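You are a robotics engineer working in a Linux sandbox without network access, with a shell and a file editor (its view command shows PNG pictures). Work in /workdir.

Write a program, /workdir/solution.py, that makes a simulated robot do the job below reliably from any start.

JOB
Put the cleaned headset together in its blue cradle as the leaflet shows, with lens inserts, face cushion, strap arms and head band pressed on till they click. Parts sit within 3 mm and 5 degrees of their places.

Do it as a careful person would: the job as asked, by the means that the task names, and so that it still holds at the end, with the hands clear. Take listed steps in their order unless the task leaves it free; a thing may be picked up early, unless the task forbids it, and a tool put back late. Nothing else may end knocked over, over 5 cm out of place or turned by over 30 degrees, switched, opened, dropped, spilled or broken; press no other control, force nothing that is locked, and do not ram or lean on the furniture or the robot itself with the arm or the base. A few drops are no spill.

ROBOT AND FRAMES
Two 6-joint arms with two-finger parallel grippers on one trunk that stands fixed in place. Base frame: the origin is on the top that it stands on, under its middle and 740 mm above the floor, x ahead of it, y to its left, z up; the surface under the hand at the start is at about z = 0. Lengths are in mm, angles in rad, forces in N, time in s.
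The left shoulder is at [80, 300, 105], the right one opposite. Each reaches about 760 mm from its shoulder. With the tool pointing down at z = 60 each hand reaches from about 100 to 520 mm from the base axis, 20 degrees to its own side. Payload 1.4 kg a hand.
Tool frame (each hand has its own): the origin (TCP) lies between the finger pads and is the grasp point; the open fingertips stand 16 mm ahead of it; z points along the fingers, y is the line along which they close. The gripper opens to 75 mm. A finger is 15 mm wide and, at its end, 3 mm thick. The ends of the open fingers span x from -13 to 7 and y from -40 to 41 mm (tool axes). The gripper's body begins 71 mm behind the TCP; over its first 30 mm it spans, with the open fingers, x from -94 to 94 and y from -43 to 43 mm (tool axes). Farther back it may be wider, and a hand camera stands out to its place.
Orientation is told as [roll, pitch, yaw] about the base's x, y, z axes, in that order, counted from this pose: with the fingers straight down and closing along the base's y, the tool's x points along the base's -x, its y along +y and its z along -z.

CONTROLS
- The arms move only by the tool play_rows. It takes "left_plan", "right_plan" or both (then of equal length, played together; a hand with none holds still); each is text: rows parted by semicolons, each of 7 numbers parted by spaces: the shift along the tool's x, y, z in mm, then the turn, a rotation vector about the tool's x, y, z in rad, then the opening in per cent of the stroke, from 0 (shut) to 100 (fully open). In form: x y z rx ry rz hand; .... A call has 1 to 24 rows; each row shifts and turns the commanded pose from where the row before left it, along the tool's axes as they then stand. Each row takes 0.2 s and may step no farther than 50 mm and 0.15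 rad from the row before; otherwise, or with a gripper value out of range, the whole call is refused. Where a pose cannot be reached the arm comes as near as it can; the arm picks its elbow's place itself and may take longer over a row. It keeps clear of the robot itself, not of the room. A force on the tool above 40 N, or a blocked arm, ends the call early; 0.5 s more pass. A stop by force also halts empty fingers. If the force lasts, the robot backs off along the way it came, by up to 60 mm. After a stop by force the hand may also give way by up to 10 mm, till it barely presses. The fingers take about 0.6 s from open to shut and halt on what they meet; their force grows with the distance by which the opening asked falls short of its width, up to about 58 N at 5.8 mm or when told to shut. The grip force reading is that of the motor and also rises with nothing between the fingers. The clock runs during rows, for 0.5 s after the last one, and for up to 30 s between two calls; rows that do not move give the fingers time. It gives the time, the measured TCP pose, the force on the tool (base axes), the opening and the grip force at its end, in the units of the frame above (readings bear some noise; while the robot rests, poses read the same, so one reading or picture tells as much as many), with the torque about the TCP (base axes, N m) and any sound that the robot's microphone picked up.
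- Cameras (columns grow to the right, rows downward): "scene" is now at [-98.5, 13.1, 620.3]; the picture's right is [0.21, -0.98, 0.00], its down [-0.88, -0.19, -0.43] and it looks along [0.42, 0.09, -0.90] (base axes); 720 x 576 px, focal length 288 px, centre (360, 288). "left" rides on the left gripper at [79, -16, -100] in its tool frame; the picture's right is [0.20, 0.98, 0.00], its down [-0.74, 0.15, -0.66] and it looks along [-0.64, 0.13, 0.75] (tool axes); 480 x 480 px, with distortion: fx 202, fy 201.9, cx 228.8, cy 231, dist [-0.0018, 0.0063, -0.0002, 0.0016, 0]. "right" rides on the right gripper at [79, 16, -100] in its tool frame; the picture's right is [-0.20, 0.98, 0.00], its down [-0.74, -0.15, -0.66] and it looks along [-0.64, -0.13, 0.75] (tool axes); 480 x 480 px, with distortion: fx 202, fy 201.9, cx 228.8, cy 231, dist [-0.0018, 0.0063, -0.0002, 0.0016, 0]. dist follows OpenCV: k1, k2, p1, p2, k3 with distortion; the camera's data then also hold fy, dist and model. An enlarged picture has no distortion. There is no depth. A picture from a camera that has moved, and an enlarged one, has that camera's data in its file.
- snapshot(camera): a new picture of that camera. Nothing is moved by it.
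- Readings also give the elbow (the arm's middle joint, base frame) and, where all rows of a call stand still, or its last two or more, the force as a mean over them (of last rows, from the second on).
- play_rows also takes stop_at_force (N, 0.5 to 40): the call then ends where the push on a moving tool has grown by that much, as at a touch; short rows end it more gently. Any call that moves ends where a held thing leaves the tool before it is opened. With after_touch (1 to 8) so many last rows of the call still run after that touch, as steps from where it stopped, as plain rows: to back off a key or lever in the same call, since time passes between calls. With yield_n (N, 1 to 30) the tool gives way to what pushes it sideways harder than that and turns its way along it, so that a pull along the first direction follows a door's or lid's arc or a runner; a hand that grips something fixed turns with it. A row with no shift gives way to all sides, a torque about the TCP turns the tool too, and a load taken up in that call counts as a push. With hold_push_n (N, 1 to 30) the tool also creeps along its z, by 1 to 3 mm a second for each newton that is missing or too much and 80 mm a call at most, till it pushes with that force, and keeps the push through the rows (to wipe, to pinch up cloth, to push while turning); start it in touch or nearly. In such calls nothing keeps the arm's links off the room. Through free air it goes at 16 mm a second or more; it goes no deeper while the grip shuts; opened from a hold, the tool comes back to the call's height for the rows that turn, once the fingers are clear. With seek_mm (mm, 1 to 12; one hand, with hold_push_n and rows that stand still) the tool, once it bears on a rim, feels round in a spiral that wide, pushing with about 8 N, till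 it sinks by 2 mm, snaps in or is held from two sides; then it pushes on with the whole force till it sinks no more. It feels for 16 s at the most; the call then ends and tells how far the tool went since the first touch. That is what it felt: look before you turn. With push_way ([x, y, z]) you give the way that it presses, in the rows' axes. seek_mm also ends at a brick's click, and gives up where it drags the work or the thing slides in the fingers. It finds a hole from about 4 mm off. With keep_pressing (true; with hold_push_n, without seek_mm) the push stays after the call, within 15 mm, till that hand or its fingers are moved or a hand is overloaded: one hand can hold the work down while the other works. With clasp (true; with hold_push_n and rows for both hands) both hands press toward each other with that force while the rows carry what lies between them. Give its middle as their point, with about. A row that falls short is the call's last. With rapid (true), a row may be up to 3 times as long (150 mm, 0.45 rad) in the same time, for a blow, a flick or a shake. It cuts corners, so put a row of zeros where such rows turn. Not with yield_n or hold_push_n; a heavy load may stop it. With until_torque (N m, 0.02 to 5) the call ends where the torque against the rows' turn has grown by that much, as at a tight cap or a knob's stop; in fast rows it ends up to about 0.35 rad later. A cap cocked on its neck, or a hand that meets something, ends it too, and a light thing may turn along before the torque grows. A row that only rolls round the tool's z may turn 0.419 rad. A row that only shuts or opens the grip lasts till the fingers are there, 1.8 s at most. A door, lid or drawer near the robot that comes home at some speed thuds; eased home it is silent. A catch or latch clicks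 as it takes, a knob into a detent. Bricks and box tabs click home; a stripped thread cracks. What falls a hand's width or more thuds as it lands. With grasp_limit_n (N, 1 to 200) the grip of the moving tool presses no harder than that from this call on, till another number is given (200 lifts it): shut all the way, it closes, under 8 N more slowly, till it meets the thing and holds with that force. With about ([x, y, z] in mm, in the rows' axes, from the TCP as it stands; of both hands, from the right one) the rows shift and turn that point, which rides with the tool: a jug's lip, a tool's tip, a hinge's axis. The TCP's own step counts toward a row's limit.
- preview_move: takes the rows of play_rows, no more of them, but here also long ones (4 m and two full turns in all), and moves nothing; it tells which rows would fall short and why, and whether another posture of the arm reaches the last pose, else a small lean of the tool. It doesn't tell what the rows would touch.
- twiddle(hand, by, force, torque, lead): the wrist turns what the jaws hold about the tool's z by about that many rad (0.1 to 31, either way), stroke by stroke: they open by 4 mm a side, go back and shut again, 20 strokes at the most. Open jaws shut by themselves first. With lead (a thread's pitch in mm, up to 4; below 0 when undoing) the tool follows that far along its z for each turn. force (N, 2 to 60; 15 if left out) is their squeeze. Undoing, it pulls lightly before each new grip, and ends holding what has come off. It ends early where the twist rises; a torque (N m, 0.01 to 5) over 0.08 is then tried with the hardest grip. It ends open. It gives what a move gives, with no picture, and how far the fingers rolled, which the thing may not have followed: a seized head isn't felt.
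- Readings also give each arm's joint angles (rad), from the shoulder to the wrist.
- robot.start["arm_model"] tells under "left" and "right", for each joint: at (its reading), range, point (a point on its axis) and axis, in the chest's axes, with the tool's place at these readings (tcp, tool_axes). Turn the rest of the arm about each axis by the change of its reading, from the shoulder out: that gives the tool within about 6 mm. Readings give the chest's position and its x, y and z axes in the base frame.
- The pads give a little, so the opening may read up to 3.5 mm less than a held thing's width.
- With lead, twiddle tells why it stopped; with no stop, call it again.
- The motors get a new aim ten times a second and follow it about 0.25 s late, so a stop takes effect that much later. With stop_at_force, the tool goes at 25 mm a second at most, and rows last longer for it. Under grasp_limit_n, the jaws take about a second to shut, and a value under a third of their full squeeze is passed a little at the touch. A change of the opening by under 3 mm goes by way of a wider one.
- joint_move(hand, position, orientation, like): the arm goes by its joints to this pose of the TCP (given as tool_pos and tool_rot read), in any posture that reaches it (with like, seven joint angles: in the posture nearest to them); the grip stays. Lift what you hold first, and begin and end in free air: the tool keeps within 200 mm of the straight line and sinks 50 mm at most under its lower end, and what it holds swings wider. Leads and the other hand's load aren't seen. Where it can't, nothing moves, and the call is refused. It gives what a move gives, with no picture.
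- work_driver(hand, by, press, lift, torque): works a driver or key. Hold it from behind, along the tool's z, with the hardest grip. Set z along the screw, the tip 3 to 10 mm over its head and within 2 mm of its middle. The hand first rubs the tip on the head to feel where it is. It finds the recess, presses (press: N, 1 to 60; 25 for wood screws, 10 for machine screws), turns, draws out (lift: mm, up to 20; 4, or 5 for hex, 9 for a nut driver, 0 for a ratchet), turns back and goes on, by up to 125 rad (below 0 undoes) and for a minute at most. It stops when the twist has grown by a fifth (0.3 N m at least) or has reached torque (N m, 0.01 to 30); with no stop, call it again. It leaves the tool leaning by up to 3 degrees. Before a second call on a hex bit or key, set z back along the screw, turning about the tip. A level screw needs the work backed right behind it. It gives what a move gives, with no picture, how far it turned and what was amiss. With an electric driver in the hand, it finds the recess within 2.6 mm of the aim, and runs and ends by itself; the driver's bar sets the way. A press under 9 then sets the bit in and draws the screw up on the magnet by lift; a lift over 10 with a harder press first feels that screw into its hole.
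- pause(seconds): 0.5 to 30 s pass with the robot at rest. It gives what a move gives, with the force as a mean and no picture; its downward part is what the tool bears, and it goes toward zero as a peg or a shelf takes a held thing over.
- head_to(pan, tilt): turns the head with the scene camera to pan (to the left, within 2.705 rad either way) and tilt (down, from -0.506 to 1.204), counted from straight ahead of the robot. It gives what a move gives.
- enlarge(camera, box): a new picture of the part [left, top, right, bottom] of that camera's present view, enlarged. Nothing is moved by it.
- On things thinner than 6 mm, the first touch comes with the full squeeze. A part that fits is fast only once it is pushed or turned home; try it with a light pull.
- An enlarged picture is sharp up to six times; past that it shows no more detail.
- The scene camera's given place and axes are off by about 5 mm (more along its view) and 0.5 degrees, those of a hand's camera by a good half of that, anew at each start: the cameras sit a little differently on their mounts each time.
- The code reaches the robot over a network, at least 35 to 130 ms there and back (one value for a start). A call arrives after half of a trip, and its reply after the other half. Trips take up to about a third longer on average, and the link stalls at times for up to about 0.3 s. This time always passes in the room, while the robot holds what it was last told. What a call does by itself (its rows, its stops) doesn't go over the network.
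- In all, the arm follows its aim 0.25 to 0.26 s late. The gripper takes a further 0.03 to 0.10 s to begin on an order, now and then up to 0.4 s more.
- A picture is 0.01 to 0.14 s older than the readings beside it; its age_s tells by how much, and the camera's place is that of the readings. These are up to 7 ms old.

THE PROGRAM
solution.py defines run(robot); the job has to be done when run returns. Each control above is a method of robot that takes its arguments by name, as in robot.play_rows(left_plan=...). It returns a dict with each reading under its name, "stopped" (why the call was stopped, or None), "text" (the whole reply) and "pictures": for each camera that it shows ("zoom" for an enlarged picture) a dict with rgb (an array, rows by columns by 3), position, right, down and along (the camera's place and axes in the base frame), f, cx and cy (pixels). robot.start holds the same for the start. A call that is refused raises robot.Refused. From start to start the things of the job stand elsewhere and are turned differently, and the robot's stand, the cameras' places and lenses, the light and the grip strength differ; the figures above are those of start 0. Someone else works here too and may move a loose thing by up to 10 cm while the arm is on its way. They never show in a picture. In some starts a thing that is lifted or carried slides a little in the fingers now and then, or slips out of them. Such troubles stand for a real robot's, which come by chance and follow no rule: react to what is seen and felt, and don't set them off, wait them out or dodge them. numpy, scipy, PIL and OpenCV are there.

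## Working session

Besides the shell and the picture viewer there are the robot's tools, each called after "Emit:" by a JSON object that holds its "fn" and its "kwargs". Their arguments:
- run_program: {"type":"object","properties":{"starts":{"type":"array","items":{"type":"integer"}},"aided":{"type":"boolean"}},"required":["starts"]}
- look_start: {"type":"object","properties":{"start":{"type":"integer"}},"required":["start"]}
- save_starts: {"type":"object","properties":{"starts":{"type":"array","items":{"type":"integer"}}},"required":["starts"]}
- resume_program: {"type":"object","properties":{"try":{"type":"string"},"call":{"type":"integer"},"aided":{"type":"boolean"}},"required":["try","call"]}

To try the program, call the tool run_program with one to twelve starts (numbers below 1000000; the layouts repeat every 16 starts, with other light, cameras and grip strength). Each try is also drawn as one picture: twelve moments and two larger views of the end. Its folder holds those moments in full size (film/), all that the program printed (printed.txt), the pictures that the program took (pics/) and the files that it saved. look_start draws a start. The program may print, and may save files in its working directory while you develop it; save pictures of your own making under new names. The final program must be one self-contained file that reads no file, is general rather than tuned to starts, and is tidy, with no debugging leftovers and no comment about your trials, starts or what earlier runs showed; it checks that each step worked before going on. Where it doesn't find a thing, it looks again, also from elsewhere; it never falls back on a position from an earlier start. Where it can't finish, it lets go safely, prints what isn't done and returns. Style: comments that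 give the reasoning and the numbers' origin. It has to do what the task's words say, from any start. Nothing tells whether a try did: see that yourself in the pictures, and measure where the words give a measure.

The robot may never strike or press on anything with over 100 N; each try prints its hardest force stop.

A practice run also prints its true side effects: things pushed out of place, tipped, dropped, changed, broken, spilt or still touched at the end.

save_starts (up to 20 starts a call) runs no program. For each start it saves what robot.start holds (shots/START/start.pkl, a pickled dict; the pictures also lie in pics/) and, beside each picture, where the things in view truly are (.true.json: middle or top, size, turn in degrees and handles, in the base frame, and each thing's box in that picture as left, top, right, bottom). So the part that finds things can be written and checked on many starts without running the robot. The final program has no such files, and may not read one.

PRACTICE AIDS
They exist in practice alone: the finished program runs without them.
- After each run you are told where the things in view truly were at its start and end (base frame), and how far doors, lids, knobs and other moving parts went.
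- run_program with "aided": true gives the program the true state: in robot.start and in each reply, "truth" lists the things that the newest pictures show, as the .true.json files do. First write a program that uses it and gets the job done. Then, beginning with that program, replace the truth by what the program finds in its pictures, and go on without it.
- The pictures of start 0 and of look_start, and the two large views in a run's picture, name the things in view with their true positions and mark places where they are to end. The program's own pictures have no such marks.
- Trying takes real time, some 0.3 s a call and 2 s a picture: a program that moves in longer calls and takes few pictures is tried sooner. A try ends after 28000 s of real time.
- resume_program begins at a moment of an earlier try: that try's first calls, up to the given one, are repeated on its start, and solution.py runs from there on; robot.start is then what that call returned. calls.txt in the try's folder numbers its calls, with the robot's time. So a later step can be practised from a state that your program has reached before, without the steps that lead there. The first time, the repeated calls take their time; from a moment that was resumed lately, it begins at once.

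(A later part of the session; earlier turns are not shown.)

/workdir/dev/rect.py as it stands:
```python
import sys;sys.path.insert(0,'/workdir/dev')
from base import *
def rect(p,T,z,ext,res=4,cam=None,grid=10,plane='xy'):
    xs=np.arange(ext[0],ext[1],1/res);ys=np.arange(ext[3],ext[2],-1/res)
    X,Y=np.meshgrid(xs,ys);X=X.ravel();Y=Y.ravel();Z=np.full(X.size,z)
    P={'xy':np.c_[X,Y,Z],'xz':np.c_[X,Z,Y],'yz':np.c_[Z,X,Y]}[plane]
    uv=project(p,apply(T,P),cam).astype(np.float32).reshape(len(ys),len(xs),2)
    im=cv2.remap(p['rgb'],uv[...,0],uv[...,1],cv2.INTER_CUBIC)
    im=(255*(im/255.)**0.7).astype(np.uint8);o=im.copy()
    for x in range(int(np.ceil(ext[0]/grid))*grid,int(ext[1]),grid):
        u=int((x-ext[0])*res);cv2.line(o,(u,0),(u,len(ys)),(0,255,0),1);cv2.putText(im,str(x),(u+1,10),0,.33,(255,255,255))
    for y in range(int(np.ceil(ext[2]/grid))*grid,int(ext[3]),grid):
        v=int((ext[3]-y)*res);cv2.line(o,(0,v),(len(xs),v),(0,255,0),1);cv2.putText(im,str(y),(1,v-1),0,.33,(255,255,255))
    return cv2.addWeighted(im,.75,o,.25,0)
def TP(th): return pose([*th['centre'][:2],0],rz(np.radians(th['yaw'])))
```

View /workdir/pics/a.png

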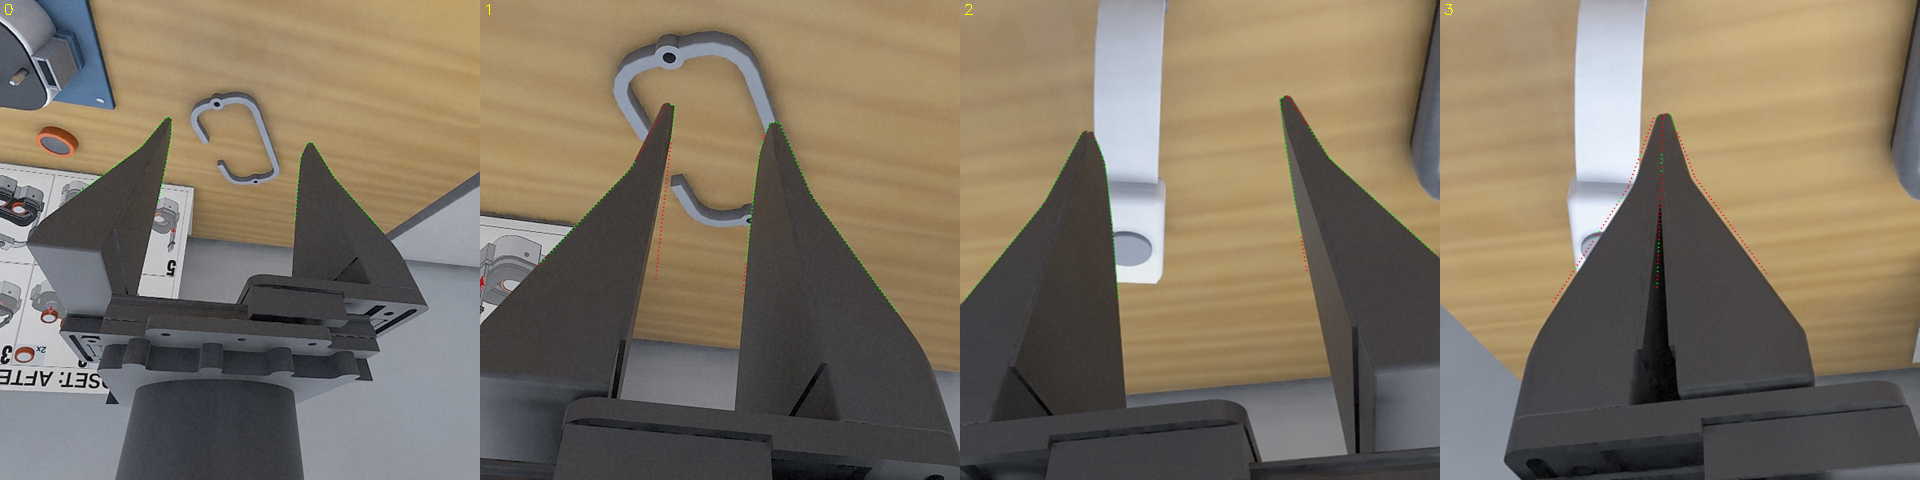

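```bash
cd /workdir; ls; wc -l dev/*.py; ls runs
```

```text
dev
pics
runs
shots
solution.py
start0
   65 dev/base.py
   34 dev/calib.py
   52 dev/collect1.py
   26 dev/collect2.py
   39 dev/kin.py
   62 dev/models.py
    9 dev/mont.py
   15 dev/rect.py
  130 dev/vis.py
  432 total
002_start0
003_start1
004_start1
005_start11
005_start4
006_start1
```

```bash
cd /workdir; cat dev/base.py; cat dev/vis.py
```

```text
import numpy as np, cv2, time, pickle
from scipy.spatial.transform import Rotation as Rot
DOWN=np.diag([-1.,1,-1])
def rx(a):c,s=np.cos(a),np.sin(a);return np.array([[1,0,0],[0,c,-s],[0,s,c]])
def ry(a):c,s=np.cos(a),np.sin(a);return np.array([[c,0,s],[0,1,0],[-s,0,c]])
def rz(a):c,s=np.cos(a),np.sin(a);return np.array([[c,-s,0],[s,c,0],[0,0,1]])
def pose(p=(0,0,0),R=np.eye(3)):
    T=np.eye(4);T[:3,:3]=R;T[:3,3]=p;return T
def inv(T): return pose(-T[:3,:3].T@T[:3,3],T[:3,:3].T)
def apply(T,P): return np.asarray(P,float)@T[:3,:3].T+T[:3,3]
def rotvec(R): return Rot.from_matrix(R).as_rotvec()
def expm(v): return cv2.Rodrigues(np.asarray(v,float))[0]
def wrap(a): return (a+np.pi)%(2*np.pi)-np.pi
SIGN={'left':1,'right':-1}
LO=np.array([-2.583,-1.536,0.035,-1.536,0.035,-2.059]);HI=np.array([3.019,2.059,3.054,1.536,3.107,2.059])
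def fk(side,q):
    s=SIGN[side]
    R=rz(-s*q[0]);p=np.array([60,300*s,105.])+R@[20,0,0]
    R=R@ry(q[1]);p=p+R@[0,0,264]
    R=R@ry(q[2]);p=p+R@[-60,0,245]
    R=R@ry(q[3]);p=p+R@[0,0,74.2]
    R=R@rx(-s*(q[4]-np.pi/2))@rz(-s*q[5])
    return pose(p+R@[44,0,166.1],R)
def ik(side,T):
    s=SIGN[side];R=T[:3,:3]
    w=T[:3,3]-R@[44,0,166.1]-[60,300*s,105]
    az=np.arctan2(w[1],w[0]);M=rz(-az)@R
    a=-np.arcsin(np.clip(M[1,2],-1,1));pitch=np.arctan2(M[0,2],M[2,2])%(2*np.pi)
    roll=np.arctan2(M[1,0],M[1,1])
    r=np.hypot(w[0],w[1])-20-74.2*np.sin(pitch);h=w[2]-74.2*np.cos(pitch)
    L=np.hypot(245,60);c=(r*r+h*h-264**2-L*L)/(2*264*L)
    if abs(c)>1: return None
    e=np.arccos(c);q1=np.arctan2(r,h)-np.arctan2(L*np.sin(e),264+L*c);q2=e+np.arctan2(60,245)
    return np.array([-s*az,q1,q2,pitch-q1-q2,np.pi/2-s*a,-s*roll])
def margin(q): return -1 if q is None else min((q-LO).min(),(HI-q).min(),q[2]-0.5)
def read_pose(r,side): return pose(r[side+'_tool_pos'],Rot.from_euler('xyz',r[side+'_tool_rot']).as_matrix()@DOWN)
def cam_pose(p): 
    u,_,v=np.linalg.svd(np.c_[p['right'],p['down'],p['along']]);return pose(p['position'],u@v)
class Arm:
    def __init__(s,robot,side):
        s.robot=robot;s.side=side;s.last=robot.start;s.cmd=read_pose(robot.start,side);s.open=100
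        s.mount=inv(s.cmd)@cam_pose(robot.start['pictures'][side]);s.log=[]
    @property
    def T(s): return read_pose(s.last,s.side)
    def play(s,poses,**k):
        for i in range(0,len(poses),24):
            rows=[]
            for T in poses[i:i+24]:
                d=inv(s.cmd)@T;v=np.round(np.r_[d[:3,3],rotvec(d[:3,:3])],5)
                rows.append(' '.join('%.5f'%x for x in v)+' %.1f'%s.open);s.cmd=s.cmd@pose(v[:3],expm(v[3:]))
            s.last=s.robot.play_rows(**{s.side+'_plan':';'.join(rows)},**k)
            s.log.append((s.cmd.copy(),{a:b for a,b in s.last.items() if a!='pictures'}))
            if s.last['stopped']: print('STOP',s.last['stopped']);break
        return s.last
    def line(s,T,step=25,hold=1,**k):
        d=inv(s.cmd)@T;v=rotvec(d[:3,:3]);n=int(max(np.linalg.norm(d[:3,3])/step,np.linalg.norm(v)/0.1))+1
        return s.play([s.cmd@pose(d[:3,3]*t,expm(v*t)) for t in np.arange(1,n+1)/n]+[T]*hold,**k)
    def joints(s,q,hold=1):
        q0=ik(s.side,s.cmd);n=int(max(np.abs(q-q0).sum()/0.14,np.abs(q-q0)[:3].sum()*550/45))+1
        return s.play([fk(s.side,q0+(q-q0)*t) for t in np.arange(1,n+1)/n]+[fk(s.side,q)]*hold)
def project(p,X,T=None):
    c=apply(inv(cam_pose(p) if T is None else T),X);return c[:,:2]/c[:,2:]*p['f']+[p['cx'],p['cy']]
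def corners(th):
    c=np.array([[a,b,d] for a in(-.5,.5) for b in(-.5,.5) for d in(-.5,.5)])*th['size']
    return apply(pose(th['centre'],rz(np.radians(th['yaw']))),c)
from base import *
def loft(rings):
    """A closed solid through rings of equally many points: (vertices, triangles)."""
    rings=np.asarray(rings,float);k,n,_=rings.shape
    V=np.vstack([rings.reshape(-1,3),rings[0].mean(0),rings[-1].mean(0)])
    i=np.arange(n);j=(i+1)%n
    F=[np.c_[j,i,np.full(n,k*n)],np.c_[i+(k-1)*n,j+(k-1)*n,np.full(n,k*n+1)]]
    for a in range(0,(k-1)*n,n): F+=[np.c_[i+a,j+a,j+a+n],np.c_[i+a,j+a+n,i+a+n]]
    F=np.vstack(F)
    return V,(F if np.linalg.det(V[F]).sum()>0 else F[:,::-1])
def at_z(xy,z): return np.c_[xy,np.full(len(xy),float(z))]
def lathe(x,y,profile,n=28):
    a=np.arange(n)*2*np.pi/n;k=1+(1-np.cos(np.pi/n))*0.67
    return loft([at_z(np.c_[x+k*r*np.cos(a),y+k*r*np.sin(a)],z) for r,z in profile])
def rounded(a,b,r,n):
    t=np.linspace(0,np.pi/2,n+1)
    return np.vstack([np.c_[sx*(a-r)+r*np.cos(t+u),sy*(b-r)+r*np.sin(t+u)] for sx,sy,u in((1,-1,-np.pi/2),(1,1,0),(-1,1,np.pi/2),(-1,-1,np.pi))])
def block(x,y,a,b,z0,z1,r=0):
    if r==0: return loft([at_z(np.array([[a,-b],[a,b],[-a,b],[-a,-b]])+[x,y],z) for z in(z0,z1)])
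    lv=[(r,z0),(.29*r,z0+.29*r),(0,z0+r),(0,z1-r),(.29*r,z1-.29*r),(r,z1)]
    return loft([at_z(rounded(a-d,b-d,max(r-d,0.05),2)+[x,y],z) for d,z in lv])
def sweep(path,sections):
    d=np.diff(path,axis=0);d/=np.linalg.norm(d,axis=1)[:,None]
    t=np.vstack([d[:1],d[1:]+d[:-1],d[-1:]]);t/=np.linalg.norm(t,axis=1)[:,None]
    return [np.c_[p+np.outer(s[:,0],[u[1],-u[0]]),s[:,1]] for p,u,s in zip(path,t,sections)]
class Mesh:
    def __init__(m,solids):
        V=[];F=[];n=0;tag=[]
        kind=[]
        for k,(v,f,*o) in enumerate(solids): V.append(v);F.append(f+n);n+=len(v);tag+=[k]*len(f);kind+=[o[0] if o else 2]*len(f)
        m.V=np.vstack(V);m.F=np.vstack(F);m.tag=np.array(tag)
        t=m.V[m.F];N=np.cross(t[:,1]-t[:,0],t[:,2]-t[:,0]);m.N=N/(np.linalg.norm(N,axis=1)[:,None]+1e-12)
        e=np.sort(m.F[:,[0,1,1,2,2,0]].reshape(-1,2),1);o=np.lexsort(e.T)
        m.E=e[o[::2]];m.EF=(o//3).reshape(-1,2)
        c=(m.N[m.EF[:,0]]*m.N[m.EF[:,1]]).sum(1)
        kind=np.array(kind)[m.EF[:,0]];keep=(c<0.99999)&(kind>0);m.E=m.E[keep];m.EF=m.EF[keep];m.crease=((c<0.5)&(kind>1))[keep]
    def facing(m,T):
        eye=inv(T)[:3,3];return ((eye-m.V[m.F[:,0]])*m.N).sum(1)>0
    def depth(m,T,xy):
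        """1/z of the nearest surface along the rays (x,y,1); 0 where none."""
        t=apply(T,m.V)[m.F[m.facing(T)]]
        det=np.linalg.det(t);t=t[np.abs(det)>1e-6]
        out=np.zeros(len(xy),np.float32)
        if not len(t) or not len(xy):return out
        W=np.linalg.inv(t).astype(np.float32);r=np.c_[xy,np.ones(len(xy))].astype(np.float32)
        a,b,c=(r@W[:,:,k].T for k in range(3))
        return np.where(np.minimum(np.minimum(a,b),c)>=0,a+b+c,0).max(1)
    def outline(m,T,pic,gap=5,hide=()):
        f=m.facing(T)[m.EF];sil=f[:,0]!=f[:,1];idx=np.flatnonzero(sil|(f[:,0]&m.crease))
        P=apply(T,m.V)[m.E[idx]];ok=P[:,:,2].min(1)>15;idx=idx[ok];P=P[ok]
        uv=P[:,:,:2]/P[:,:,2:]*pic['f'];L=np.minimum(np.linalg.norm(uv[:,1]-uv[:,0],axis=1),2000)
        cum=np.cumsum(L);s=np.arange(gap/2,cum[-1] if len(cum) else 0,gap);k=np.searchsorted(cum,s);t=1-(cum[k]-s)/L[k]
        w=t/P[k,1,2];t=w/(w+(1-t)/P[k,0,2])
        X=P[k,0]+t[:,None]*(P[k,1]-P[k,0]);xy=X[:,:2]/X[:,2:]
        d=(uv[k,1]-uv[k,0])/L[k,None];n=np.c_[d[:,1],-d[:,0]]
        face=np.where(f[idx[k],0],m.EF[idx[k],0],m.EF[idx[k],1])
        back=np.where(f[idx[k],0],m.EF[idx[k],1],m.EF[idx[k],0])
        out=(m.N[face]+m.N[back])@T[:3,:3].T
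        n*=np.where((n*(out[:,:2]-out[:,2:]*xy)).sum(1)<0,-1,1)[:,None]
        H,W=pic['rgb'].shape[:2];px=xy*pic['f']+[pic['cx'],pic['cy']]
        ok=np.flatnonzero((px>3).all(1)&(px<[W-4,H-4]).all(1))
        ok=ok[m.depth(T,xy[ok]+n[ok]*0.3/pic['f'])<1/(X[ok,2]-0.8)]
        for other,To in hide:
            for side in(-3,3): ok=ok[other.depth(To,xy[ok]+n[ok]*side/pic['f'])<1/(X[ok,2]-1.5)]
        return dict(edge=idx[k][ok],t=t[ok],X=apply(inv(T),X[ok]),uv=px[ok],n=n[ok],sil=sil[idx[k]][ok],tag=m.tag[face][ok])
def prep(pic):
    if 'lab' not in pic:
        im=cv2.GaussianBlur(pic['rgb'].astype(np.float32),(0,0),0.8)
        pic['lab']=im
    return pic['lab']
def profiles(pic,uv,n,reach):
    im=prep(pic);s=np.arange(-reach-2,reach+2.01,1.0);tn=np.c_[-n[:,1],n[:,0]];acc=0
    for o in(-1.5,0,1.5):
        g=(uv[:,None]+o*tn[:,None]+s[None,:,None]*n[:,None]-PIX).astype(np.float32)
        acc=acc+cv2.remap(im,g[...,0],g[...,1],cv2.INTER_LINEAR,borderMode=cv2.BORDER_REPLICATE)
    return acc/3
PIX=0.5
def find_edges(pic,uv,n,reach,K=3):
    p=profiles(pic,uv,n,reach);d=p[:,2:]-p[:,:-2]
    g=np.sqrt((d**2).sum(2));lum=(p[:,2:]+p[:,:-2]).mean(2)/2
    a,b,c=g[:,:-2],g[:,1:-1],g[:,2:]
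    peak=(b>a)&(b>=c);st=np.where(peak,b/(lum[:,1:-1]+40),0)
    off=np.arange(-reach,reach+1)[None]+0.5*(a-c)/np.minimum(a-2*b+c,-1e-6)
    o=np.argsort(-st,1)[:,:K];r=np.arange(len(uv))[:,None]
    st=st[r,o];return np.where(st>0.06,off[r,o],99),st
def coarse(pic,s,reach,turns=(0,),scales=(1,),k=2):
    im=cv2.resize(prep(pic),None,fx=1/k,fy=1/k,interpolation=cv2.INTER_AREA)
    gx=cv2.Sobel(im,cv2.CV_32F,1,0)/4;gy=cv2.Sobel(im,cv2.CV_32F,0,1)/4;lum=im.mean(2)+40
    R=int(reach/k);maps=[]
    for a in np.arange(8)*np.pi/8:
        u=np.sqrt(((gx*np.cos(a)+gy*np.sin(a))**2).sum(2))/lum;v=np.sqrt(((gy*np.cos(a)-gx*np.sin(a))**2).sum(2))/lum
        r=np.maximum(u-1.5*v,0);r=r/(r+0.15)
        maps.append(cv2.copyMakeBorder(cv2.GaussianBlur(r,(0,0),0.8),R+60,R+60,R+60,R+60,cv2.BORDER_CONSTANT,value=0.1))
    step=max(1,len(s['uv'])//350);uv=s['uv'][::step];ang=np.arctan2(s['n'][::step,1],s['n'][::step,0]);c=uv.mean(0);best=(-1,)
    for t in turns:
        for sc in scales:
            w=c+sc*(uv-c)@rz(t)[:2,:2].T;ij=np.clip(np.floor(w/k).astype(int)+60,0,np.array(im.shape[1::-1])+119)
            acc=np.zeros((2*R+1,2*R+1),np.float32)
            for (x,y),b in zip(ij,np.round((ang+t)/(np.pi/8)).astype(int)%8): acc+=maps[b][y:y+2*R+1,x:x+2*R+1]
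            y,x=np.unravel_index(acc.argmax(),acc.shape)
            if acc[y,x]>best[0]:best=(acc[y,x],t,sc,np.array([x-R,y-R])*k)
    _,t,sc,sh=best
    return c+sh+sc*(s['uv']-c)@rz(t)[:2,:2].T,best[0]/len(uv)
def proj(pic,X): return X[:,:2]/X[:,2:]*pic['f']+[pic['cx'],pic['cy']]
def jac(pic,T,X,n):
    """d(pixel along n)/d(twist of the thing in its own frame)."""
    c=apply(T,X);g=pic['f']/c[:,2:]*np.c_[n,-(n*c[:,:2]).sum(1)/c[:,2]]@T[:3,:3]
    return np.c_[g,np.cross(X,g)]
def step(T,x): return T@pose(x[:3],expm(x[3:]))
def track(m,T,pic,reach=0,hide=(),lam=None):
    lam=np.diag([1/10]*3+[1/0.1]*3)**2*4 if lam is None else lam
    if reach:
        s=m.outline(T,pic,5,hide);w,_=coarse(pic,s,reach,np.arange(-3,4)*0.025,(0.96,0.98,1,1.02,1.04))
        for i in range(4):
            n=np.repeat(np.eye(2),len(w),0);X=np.vstack([s['X']]*2);J=jac(pic,T,X,n);r=(w-proj(pic,apply(T,s['X']))).T.ravel()
            T=step(T,np.linalg.solve(J.T@J+lam*30,J.T@r))
    for reach,sig in((8,4),(6,2),(4,1.2),(3,0.8)):
        s=m.outline(T,pic,4,hide);off,st=find_edges(pic,s['uv'],s['n'],reach)
        for i in range(5):
            r=off-((proj(pic,apply(T,s['X']))-s['uv'])*s['n']).sum(1)[:,None]
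            w=st/(st+0.15)/(1+(r/sig)**2)**2;b=w.argmax(1);j=np.arange(len(b));r=r[j,b];w=w[j,b]
            J=jac(pic,T,s['X'],s['n']);T=step(T,np.linalg.solve((J.T*w)@J+lam,(J.T*w)@r))
    s['hit']=s['uv']+s['n']*off[j,b][:,None];s['r']=r;s['w']=w
    return T,s
def draw(pic,s,k=2):
    im=cv2.resize((255*(pic['rgb']/255.)**0.7).astype(np.uint8),None,fx=k,fy=k,interpolation=cv2.INTER_CUBIC)
    for s in (s if isinstance(s,list) else [s]):
        for p,r in zip(s['uv'],s.get('r',np.zeros(len(s['uv'])))):
            cv2.circle(im,tuple(int(v*16) for v in p*k-0.5),int(16*0.9),(0,255,0) if abs(r)<1 else (255,0,0),-1,cv2.LINE_AA,4)
    return im
```

```bash
cd /workdir; cat dev/models.py; cat dev/calib.py; cat dev/mont.py
```

```text
from vis import *
VIS=dict(px=115,py=69.8,pz=8,p0=0,sx=103.6,sy=58.2,sr=3.9,sz=0.3,a=83,b=44.8,r=29.2,n0=18.8,n1=8,nd=24.4,zt=53,zb=49.5,wa=85,wb=46.3,wr=30,lx=32,ly=4.5,l0=18.5,l1=17,lz=61,lc=58,gr=15.5,pinx=75,piny=0,pinr=2.7,pinz=70,s0=85.4,s1=98.2,sw=14.4,szt=53,sz0=18,i0=88.2,i1=95,iw=11.5,iz=52,bx=40,by=53,ba=13,bb=6.5,bz=22,cx=42,cz=37,cr=4)
def visor(p):
    g=type('P',(),p)
    def face(a,b,r): return np.vstack([rounded(a,b,r,6),[[-g.n0,-b],[-g.n1,-g.nd],[g.n1,-g.nd],[g.n0,-b]]])
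    S=[block(0,0,g.px,g.py,g.p0,g.pz,1.5),(*loft([at_z(face(g.wa,g.wb,g.wr),z) for z in(8,g.zb-1)]),1),loft([at_z(face(g.a,g.b,g.r),z) for z in(g.zb,g.zt)])]
    for s in(-1,1):
        S+=[(*lathe(s*g.sx,t*g.sy,[(g.sr,g.pz+g.sz),(g.sr*.5,g.pz+g.sz+1)],12),1) for t in(-1,1)]
        S+=[(*lathe(s*g.lx,g.ly,[(g.l0,g.zt),(g.l0,g.lc),(g.l1,g.lz)]),1),(*lathe(s*g.lx,g.ly,[(g.gr,g.lz+.05),(g.gr-1,g.lz+.1)]),1)]
        S+=[(*lathe(s*g.pinx,g.piny,[(g.pinr,g.zt),(g.pinr,g.pinz-2),(g.pinr-1,g.pinz)],10),1)]
        S+=[(*block(s*(g.s0+g.s1)/2,g.piny,(g.s1-g.s0)/2,g.sw,g.sz0,g.szt),1)]
        S+=[(*block(s*g.bx,t*g.by,g.ba,g.bb,6,g.bz,1.5),1) for t in(-1,1)]
    return Mesh(S)
def cpath(g,n=4,extra=()): 
    r=rounded(g.a,g.b,g.r,n);k=n+1
    mid=[[x,g.b] for x in extra]
    return np.vstack([[[g.gap,-g.b]],r[:2*k]]+([mid] if mid else [])+[r[2*k:],[[-g.gap,-g.b]]])
SPA=dict(a=75,b=37,r=24,gap=23,w=3.75,h=10,bx=75,by=0,br=7.5,hr=3.3)
def spacer(p):
    g=type('P',(),p);path=cpath(g)
    S=[loft(sweep(path,[np.array([[-g.w,0],[g.w,0],[g.w,g.h],[-g.w,g.h]])]*len(path)))]
    for s in(-1,1): S+=[lathe(s*g.bx,g.by,[(g.br,0),(g.br,g.h+.02)],16),(*lathe(s*g.bx,g.by,[(g.hr,g.h+.05),(g.hr-1,g.h+.1)],12),1)]
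    return Mesh(S)
CUS=dict(a=75,b=37,r=24,gap=23,w=4,hb=7,bx=75,br=7.5,bh=7,fw=6,f0=4.5,zm=.4,k1=.8,z1=.8,k2=.35,z2=.97,h0=22,h1=24,h2=29,h3=32,h4=32,h5=29,h6=26,h7=23,h8=22)
def cushion(p):
    g=type('P',(),p);path=cpath(g,4,(35,15,-15,-35))
    h=[g.h0,g.h1,(g.h1+g.h2)/2,g.h2,(g.h2+g.h3)/2,g.h3,g.h4,(g.h4+g.h5)/2,g.h5,(g.h5+g.h6)/2,g.h6,g.h7,g.h8];h=h+h[::-1]
    def sec(h):
        H=h-g.hb;r=np.array([[g.w,0],[g.w,g.hb],[g.f0,g.hb+.3],[g.fw,g.hb+g.zm*H],[g.fw*g.k1,g.hb+g.z1*H],[g.fw*g.k2,g.hb+g.z2*H]])
        return np.vstack([r,r[::-1]*[-1,1]])
    S=[(*loft(sweep(path,[sec(x) for x in h])),1)]
    for s in(-1,1): S+=[(*lathe(s*g.bx,0,[(g.br,0),(g.br,g.bh)],16),1)]
    return Mesh(S)
LEN=dict(R=23,h=13,c=1,gr=18)
def lens(p):
    g=type('P',(),p)
    return Mesh([(*lathe(0,0,[(g.R,0),(g.R,g.h-g.c),(g.R-g.c,g.h)],36),1),(*lathe(0,0,[(g.gr,g.h+.05),(g.gr-1,g.h+.1)],36),1)])
STR=dict(t=3,w=11,L=120,ct=6,cw=14,c0=94,c1=100,ch=1.5,tt=3,tw=11,e=1)
def strap(p):
    g=type('P',(),p)
    ring=lambda a,b,z:at_z(rounded(a,b,0.8,2),z)
    return Mesh([(*loft([ring(g.t-1,g.w-1.5,0),ring(g.t,g.w,2),ring(g.t,g.w,g.c0+1)]),1),(*block(0,0,g.ct,g.cw,g.c0,g.c1,1.2),1),(*loft([ring(g.tt,g.tw,g.c1),ring(g.tt,g.tw,g.L-g.ch),ring(g.tt-g.e,g.tw-g.ch,g.L)]),1)])
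BAN=dict(A=91.6,B=50,z0=27,e=1,w=12,t=1.5,sx=91.6,sa=6.4,sb=14.4,sh=27,ca=30,cb=17,c0=68,c1=88,dr=11,dz=92)
def band(p):
    g=type('P',(),p);t=np.linspace(0,np.pi,21)
    path=np.c_[g.A*np.sign(np.cos(t))*np.abs(np.cos(t))**g.e,g.z0+g.B*np.abs(np.sin(t))**g.e]
    r=np.array(sweep(path,[np.array([[-g.t,-g.w],[g.t,-g.w],[g.t,g.w],[-g.t,g.w]])]*len(path)))[:,:,[0,2,1]]
    S=[(*loft(r),1),(*block(0,0,g.ca,g.cb,g.c0,g.c1,3),1),(*lathe(0,0,[(g.dr,g.c1),(g.dr,g.dz)],24),1)]
    S+=[(*block(s*g.sx,0,g.sa,g.sb,0,g.sh),1) for s in(-1,1)]
    return Mesh(S)
BLK=dict(a=50,b=25,h=8,x=28,ha=10,hb=18,hz=30)
def slotblock(p):
    g=type('P',(),p)
    return Mesh([block(0,0,g.a,g.b,0,g.h)]+[block(s*g.x,0,g.ha,g.hb,g.h,g.hz) for s in(-1,1)])
FIN=dict(xa0=-11,xb0=0,t0=2,z0=16,xa1=-14.5,xb1=3,t1=3,z1=13,xa2=-35,xb2=8,t2=8,z2=-15,xa3=-58,xb3=12,t3=22,z3=-48,u0=2,u1=3,u2=7,u3=18,y0=0)
def fingers(p,width):
    g=type('P',(),p);S=[]
    for s in(-1,1):
        rings=[[[p[f'xa{i}'],0,p[f'z{i}']],[p[f'xb{i}'],0,p[f'z{i}']],[p[f'xb{i}'],p[f't{i}'],p[f'z{i}']],[p[f'xa{i}'],p[f'u{i}'],p[f'z{i}']]] for i in range(4)]
        S.append((*loft((np.array(rings)+[0,width/2+g.y0,0])*[1,s,1]),1))
    S.append((*block(-40,0,52,80,-75,-47),0))
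    return Mesh(S)
import sys;sys.path.insert(0,'/workdir/dev')
from models import *
from mont import mont
from rect import TP,rect
np.set_printoptions(precision=2,suppress=True,linewidth=200)
def views(name,runs=(('004_start1',99),('005_start4',25),('005_start11',99))):
    out=[]
    for run,last in runs:
        D=pickle.load(open(f'/workdir/runs/{run}/data.pkl','rb'));th=[t for t in D['things'] if t['name']==name]
        k=0
        for i,s in enumerate(D['shots'][:last]):
            if s['name']==name and not s['kind'].endswith('full'):
                t=th[0]
                if s['kind']=='scene':t=th[k];k+=1
                out.append([s['pic'],inv(cam_pose(s['pic']))@TP(t),f'{run[-2:]}:{i}',s])
    return out
def bundle(make,p,free,V,iters=4,reach=(6,4,3,3),sigs=(2,1.2,.8,.6)):
    p=dict(p)
    for it in range(iters):
        m=make(p);ms=[]
        for k in free: ms.append(make({**p,k:p[k]+0.01}).V)
        A=np.eye(len(free))*0.3;b=np.zeros(len(free));blocks=[]
        for v in V:
            pic,T=v[:2];s=m.outline(T,pic,3);off,st=find_edges(pic,s['uv'],s['n'],reach[it])
            w=st/(st+0.15)/(1+(off/sigs[it])**2)**2;bb=w.argmax(1);j=np.arange(len(bb));r=off[j,bb];w=w[j,bb]
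            J=jac(pic,T,s['X'],s['n']);E=m.E[s['edge']];t=s['t'][:,None]
            G=np.array([((((W-m.V)[E[:,0]]*(1-t)+(W-m.V)[E[:,1]]*t)/0.01)*J[:,:3]).sum(1) for W in ms]).T
            H=np.linalg.inv((J.T*w)@J+np.diag([.01]*3+[100]*3));C=(J.T*w)@G
            A+=(G.T*w)@G-C.T@H@C;b+=(G.T*w)@r-C.T@H@(J.T*w)@r;blocks.append((H,C,(J.T*w)@r))
        x=np.linalg.solve(A,b)
        for k,d in zip(free,x):p[k]+=float(d)
        for v,(H,C,g) in zip(V,blocks):v[1]=step(v[1],H@(g-C@x))
    return p,dict(zip(free,np.sqrt(np.diag(np.linalg.inv(A)))))
def show(p): print(', '.join(f'{k}={v:.2f}' for k,v in p.items()))
import cv2,numpy as np
def mont(ims,cols,size,path,labels=None):
    out=[]
    for i,im in enumerate(ims):
        s=min(size[0]/im.shape[1],size[1]/im.shape[0]);t=cv2.resize(im,None,fx=s,fy=s,interpolation=cv2.INTER_AREA if s<1 else cv2.INTER_CUBIC)
        c=np.zeros((size[1],size[0],3),np.uint8);c[:t.shape[0],:t.shape[1]]=t[:size[1],:size[0]]
        cv2.putText(c,str(labels[i] if labels else i),(3,14),0,0.5,(255,255,0),1);out.append(c)
    while len(out)%cols:out.append(out[0]*0)
    cv2.imwrite(path,np.vstack([np.hstack(out[i:i+cols]) for i in range(0,len(out),cols)])[...,::-1])
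```

View /workdir/start0/pics/000_scene.png

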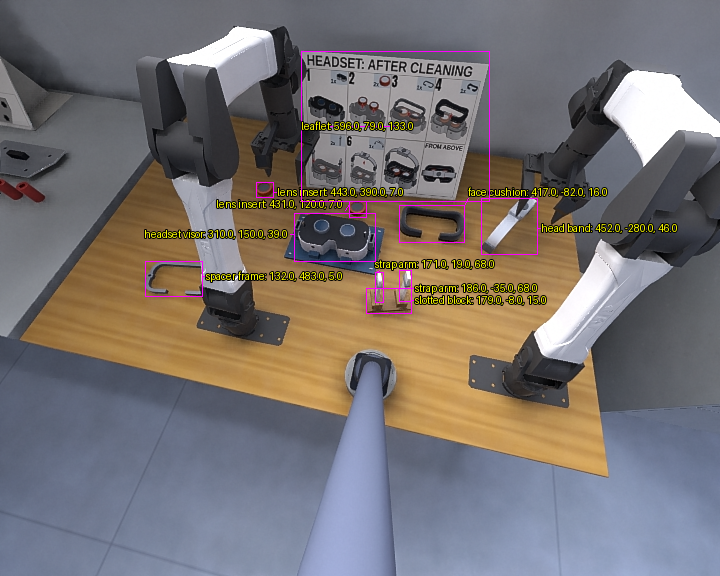

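```bash
cd /workdir; cat dev/rect.py; python3 - <<'E'
import json,pickle,glob,numpy as np
for n in range(16):
    t=json.load(open(glob.glob(f'shots/{n}/pics/*scene*.true.json')[0]))
    if n==0: print(json.dumps(t)[:1500])
    th=t['things'] if isinstance(t,dict) else t
    s=pickle.load(open(f'shots/{n}/start.pkl','rb'))
    print(n,'L',np.round(s['left_tool_pos']),'R',np.round(s['right_tool_pos']),s['head pan, tilt'])
    print('   ','; '.join(f"{x['name'].split()[0][:5]} {x['centre'][0]:.0f},{x['centre'][1]:.0f}@{x['yaw']:.0f}" for x in th))
E
```

```text
import sys;sys.path.insert(0,'/workdir/dev')
from base import *
def rect(p,T,z,ext,res=4,cam=None,grid=10,plane='xy'):
    xs=np.arange(ext[0],ext[1],1/res);ys=np.arange(ext[3],ext[2],-1/res)
    X,Y=np.meshgrid(xs,ys);X=X.ravel();Y=Y.ravel();Z=np.full(X.size,z)
    P={'xy':np.c_[X,Y,Z],'xz':np.c_[X,Z,Y],'yz':np.c_[Z,X,Y]}[plane]
    uv=project(p,apply(T,P),cam).astype(np.float32).reshape(len(ys),len(xs),2)
    im=cv2.remap(p['rgb'],uv[...,0],uv[...,1],cv2.INTER_CUBIC)
    im=(255*(im/255.)**0.7).astype(np.uint8);o=im.copy()
    for x in range(int(np.ceil(ext[0]/grid))*grid,int(ext[1]),grid):
        u=int((x-ext[0])*res);cv2.line(o,(u,0),(u,len(ys)),(0,255,0),1);cv2.putText(im,str(x),(u+1,10),0,.33,(255,255,255))
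    for y in range(int(np.ceil(ext[2]/grid))*grid,int(ext[3]),grid):
        v=int((ext[3]-y)*res);cv2.line(o,(0,v),(len(xs),v),(0,255,0),1);cv2.putText(im,str(y),(1,v-1),0,.33,(255,255,255))
    return cv2.addWeighted(im,.75,o,.25,0)
def TP(th): return pose([*th['centre'][:2],0],rz(np.radians(th['yaw'])))
{"time_s": 0.0, "things": [{"name": "spacer frame", "centre": [132.0, 483.0, 5.0], "size": [165.0, 82.0, 10.0], "yaw": -82.0, "tilt": 0, "foot_top_z": [0.0, 10.0], "box": [145, 261, 202, 296]}, {"name": "lens insert", "centre": [431.0, 120.0, 7.0], "size": [46.0, 46.0, 13.0], "yaw": 28.0, "tilt": 0, "foot_top_z": [0.0, 13.0], "box": [349, 201, 366, 217]}, {"name": "strap arm", "centre": [171.0, 19.0, 68.0], "size": [12.0, 28.0, 120.0], "yaw": -74.0, "tilt": 0, "foot_top_z": [8.0, 128.0], "box": [375, 272, 383, 302]}, {"name": "lens insert", "centre": [443.0, 390.0, 7.0], "size": [46.0, 46.0, 13.0], "yaw": -99.0, "tilt": 0, "foot_top_z": [0.0, 13.0], "box": [256, 182, 273, 197]}, {"name": "strap arm", "centre": [186.0, -35.0, 68.0], "size": [12.0, 28.0, 120.0], "yaw": -74.0, "tilt": 0, "foot_top_z": [8.0, 128.0], "box": [399, 270, 411, 301]}, {"name": "face cushion", "centre": [417.0, -82.0, 16.0], "size": [165.0, 86.0, 32.0], "yaw": -87.0, "tilt": 0, "foot_top_z": [0.0, 32.0], "box": [399, 205, 464, 242]}, {"name": "head band", "centre": [452.0, -280.0, 46.0], "size": [196.0, 34.0, 92.0], "yaw": 147.0, "tilt": 0, "foot_top_z": [0.0, 92.0], "box": [481, 198, 537, 254]}, {"name": "headset visor", "centre": [310.0, 150.0, 39.0], "size": [196.0, 92.0, 62.0], "yaw": -90.0, "tilt": 0, "foot_top_z": [8.0, 70.0], "box": [294, 213, 375, 261]}, {"name": "leaflet", "centre": [596.0, 79.0, 133.0], "size": [420.0, 193.0, 265.0], "yaw": -84.0, "tilt": 0, "foot_top_z": [0.0, 265.0],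 "box": 
0 L [398. 293. 115.] R [ 400. -294.  122.] [0.209, 1.124]
    space 132,483@-82; lens 431,120@28; strap 171,19@-74; lens 443,390@-99; strap 186,-35@-74; face 417,-82@-87; head 452,-280@147; heads 310,150@-90; leafl 596,79@-84; slott 179,-8@-74
1 L [399. 293. 115.] R [ 399. -292.  122.] [-0.054, 1.04]
    space 411,316@29; lens 162,84@-31; strap 229,-105@-96; lens 453,78@-104; strap 223,-161@-96; face 363,-153@176; head 365,-351@-16; slott 226,-133@-96; heads 310,50@-90; leafl 619,50@-90
2 L [399. 293. 116.] R [ 398. -292.  123.] [0.335, 0.988]
    space 416,542@115; lens 227,297@149; strap 288,-64@-93; lens 386,397@97; strap 285,-120@-93; face 392,-130@-90; head 93,147@34; heads 310,150@-90; leafl 566,171@-91; slott 287,-92@-93
3 L [396. 292. 119.] R [ 400. -293.  122.] [-0.206, 1.019]
    space 401,264@-5; lens 138,7@-5; strap 184,-175@-76; lens 241,143@-136; strap 198,-229@-76; face 453,-195@-81; head 262,-351@-162; slott 191,-202@-76; heads 310,-50@-90; leafl 619,-50@-90
4 L [399. 292. 116.] R [ 399. -292.  123.] [0.161, 1.009]
    space 418,375@-84; lens 438,115@38; strap 243,-67@-116; lens 242,304@-98; strap 218,-117@-116; face 405,-128@-75; head 396,-264@-6; heads 310,100@-90; leafl 607,111@-89; slott 231,-92@-116
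5 L [187. 630. 108.] R [ 400. -293.  122.] [0.291, 1.112]
    space 180,483@4; lens 321,507@125; strap 225,42@-54; lens 400,566@72; strap 258,-3@-54; face 253,-205@30; head 427,8@73; slott 242,20@-54; heads 310,250@-90
6 L [400. 292. 114.] R [ 400. -293.  122.] [0.18, 0.993]
    space 353,350@-121; lens 167,162@108; strap 204,-42@-103; lens 185,249@33; strap 191,-97@-103; face 442,-71@-75; head 366,-213@-8; heads 310,100@-90; leafl 619,100@-90; slott 198,-69@-103
7 L [309. 293. 180.] R [ 186. -628.  117.] [-0.22, 0.988]
    space 225,148@32; lens 514,-219@-65; strap 489,-299@-42; lens 222,-292@136; strap 531,-336@-42; face 486,-528@145; head 328,-382@3; leafl 543,49@-45
8 L [395. 292. 121.] R [ 400. -293.  122.] [-0.03, 1.037]
    space 306,321@156; lens 403,473@-132; strap 187,43@-96; lens 200,163@-116; strap 181,-13@-96; face 406,-221@137; head 241,-363@169; heads 310,100@-90; leafl 602,98@-91; slott 184,15@-96
9 L [188. 630. 108.] R [ 401. -293.  123.] [0.26, 1.19]
    space 290,551@-135; lens 163,150@31; strap 263,91@-94; strap 259,36@-94; face 409,-99@-26; head 197,-158@65; slott 261,63@-94; heads 310,250@-90
10 L [399. 292. 116.] R [ 400. -293.  122.] [-0.117, 0.955]
    space 410,300@-101; lens 460,118@-82; strap 316,-162@-64; lens 191,185@174; strap 341,-213@-64; face 435,-170@-88; head 369,-350@153; slott 328,-188@-64; heads 310,50@-90; leafl 619,50@-90
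11 L [399. 292. 115.] R [ 399. -293.  122.] [0.119, 1.059]
    space 428,327@-74; lens 231,259@98; strap 231,-158@-90; strap 231,-214@-90; face 346,-175@-94; head 392,-333@165; slott 231,-186@-90; heads 310,50@-90; leafl 619,50@-90
12 L [400. 292. 115.] R [ 400. -291.  122.] [-0.169, 1.11]
    space 387,264@-134; lens 240,331@105; strap 393,-229@-88; lens 132,31@114; strap 394,-289@-89; face 427,-444@38; head 150,-178@-99; slott 394,-257@-88; heads 310,-50@-90; leafl 617,-31@-90
13 L [399. 293. 116.] R [ 401. -293.  123.] [0.188, 1.145]
    space 234,500@104; lens 361,98@171; strap 256,-50@-101; lens 62,114@-69; strap 246,-105@-101; face 368,-222@20; head 409,-74@-3; leafl 512,229@-89; heads 260,150@-90; slott 251,-77@-101
14 L [400. 292. 115.] R [ 400. -292.  122.] [-0.007, 1.023]
    space 223,343@-126; lens 110,123@-60; strap 162,-127@-79; lens 421,222@-96; strap 172,-182@-79; face 321,-192@-90; head 425,-379@48; heads 310,50@-90; slott 167,-154@-79; leafl 613,-12@-91
15 L [398. 292. 115.] R [ 400. -293.  122.] [-0.045, 1.026]
    space 419,344@-43; lens 135,111@-122; strap 244,-156@-93; lens 255,258@90; strap 242,-212@-93; face 415,-129@-171; head 298,-386@1; slott 243,-184@-93; heads 310,50@-90; leafl 621,31@-90
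```

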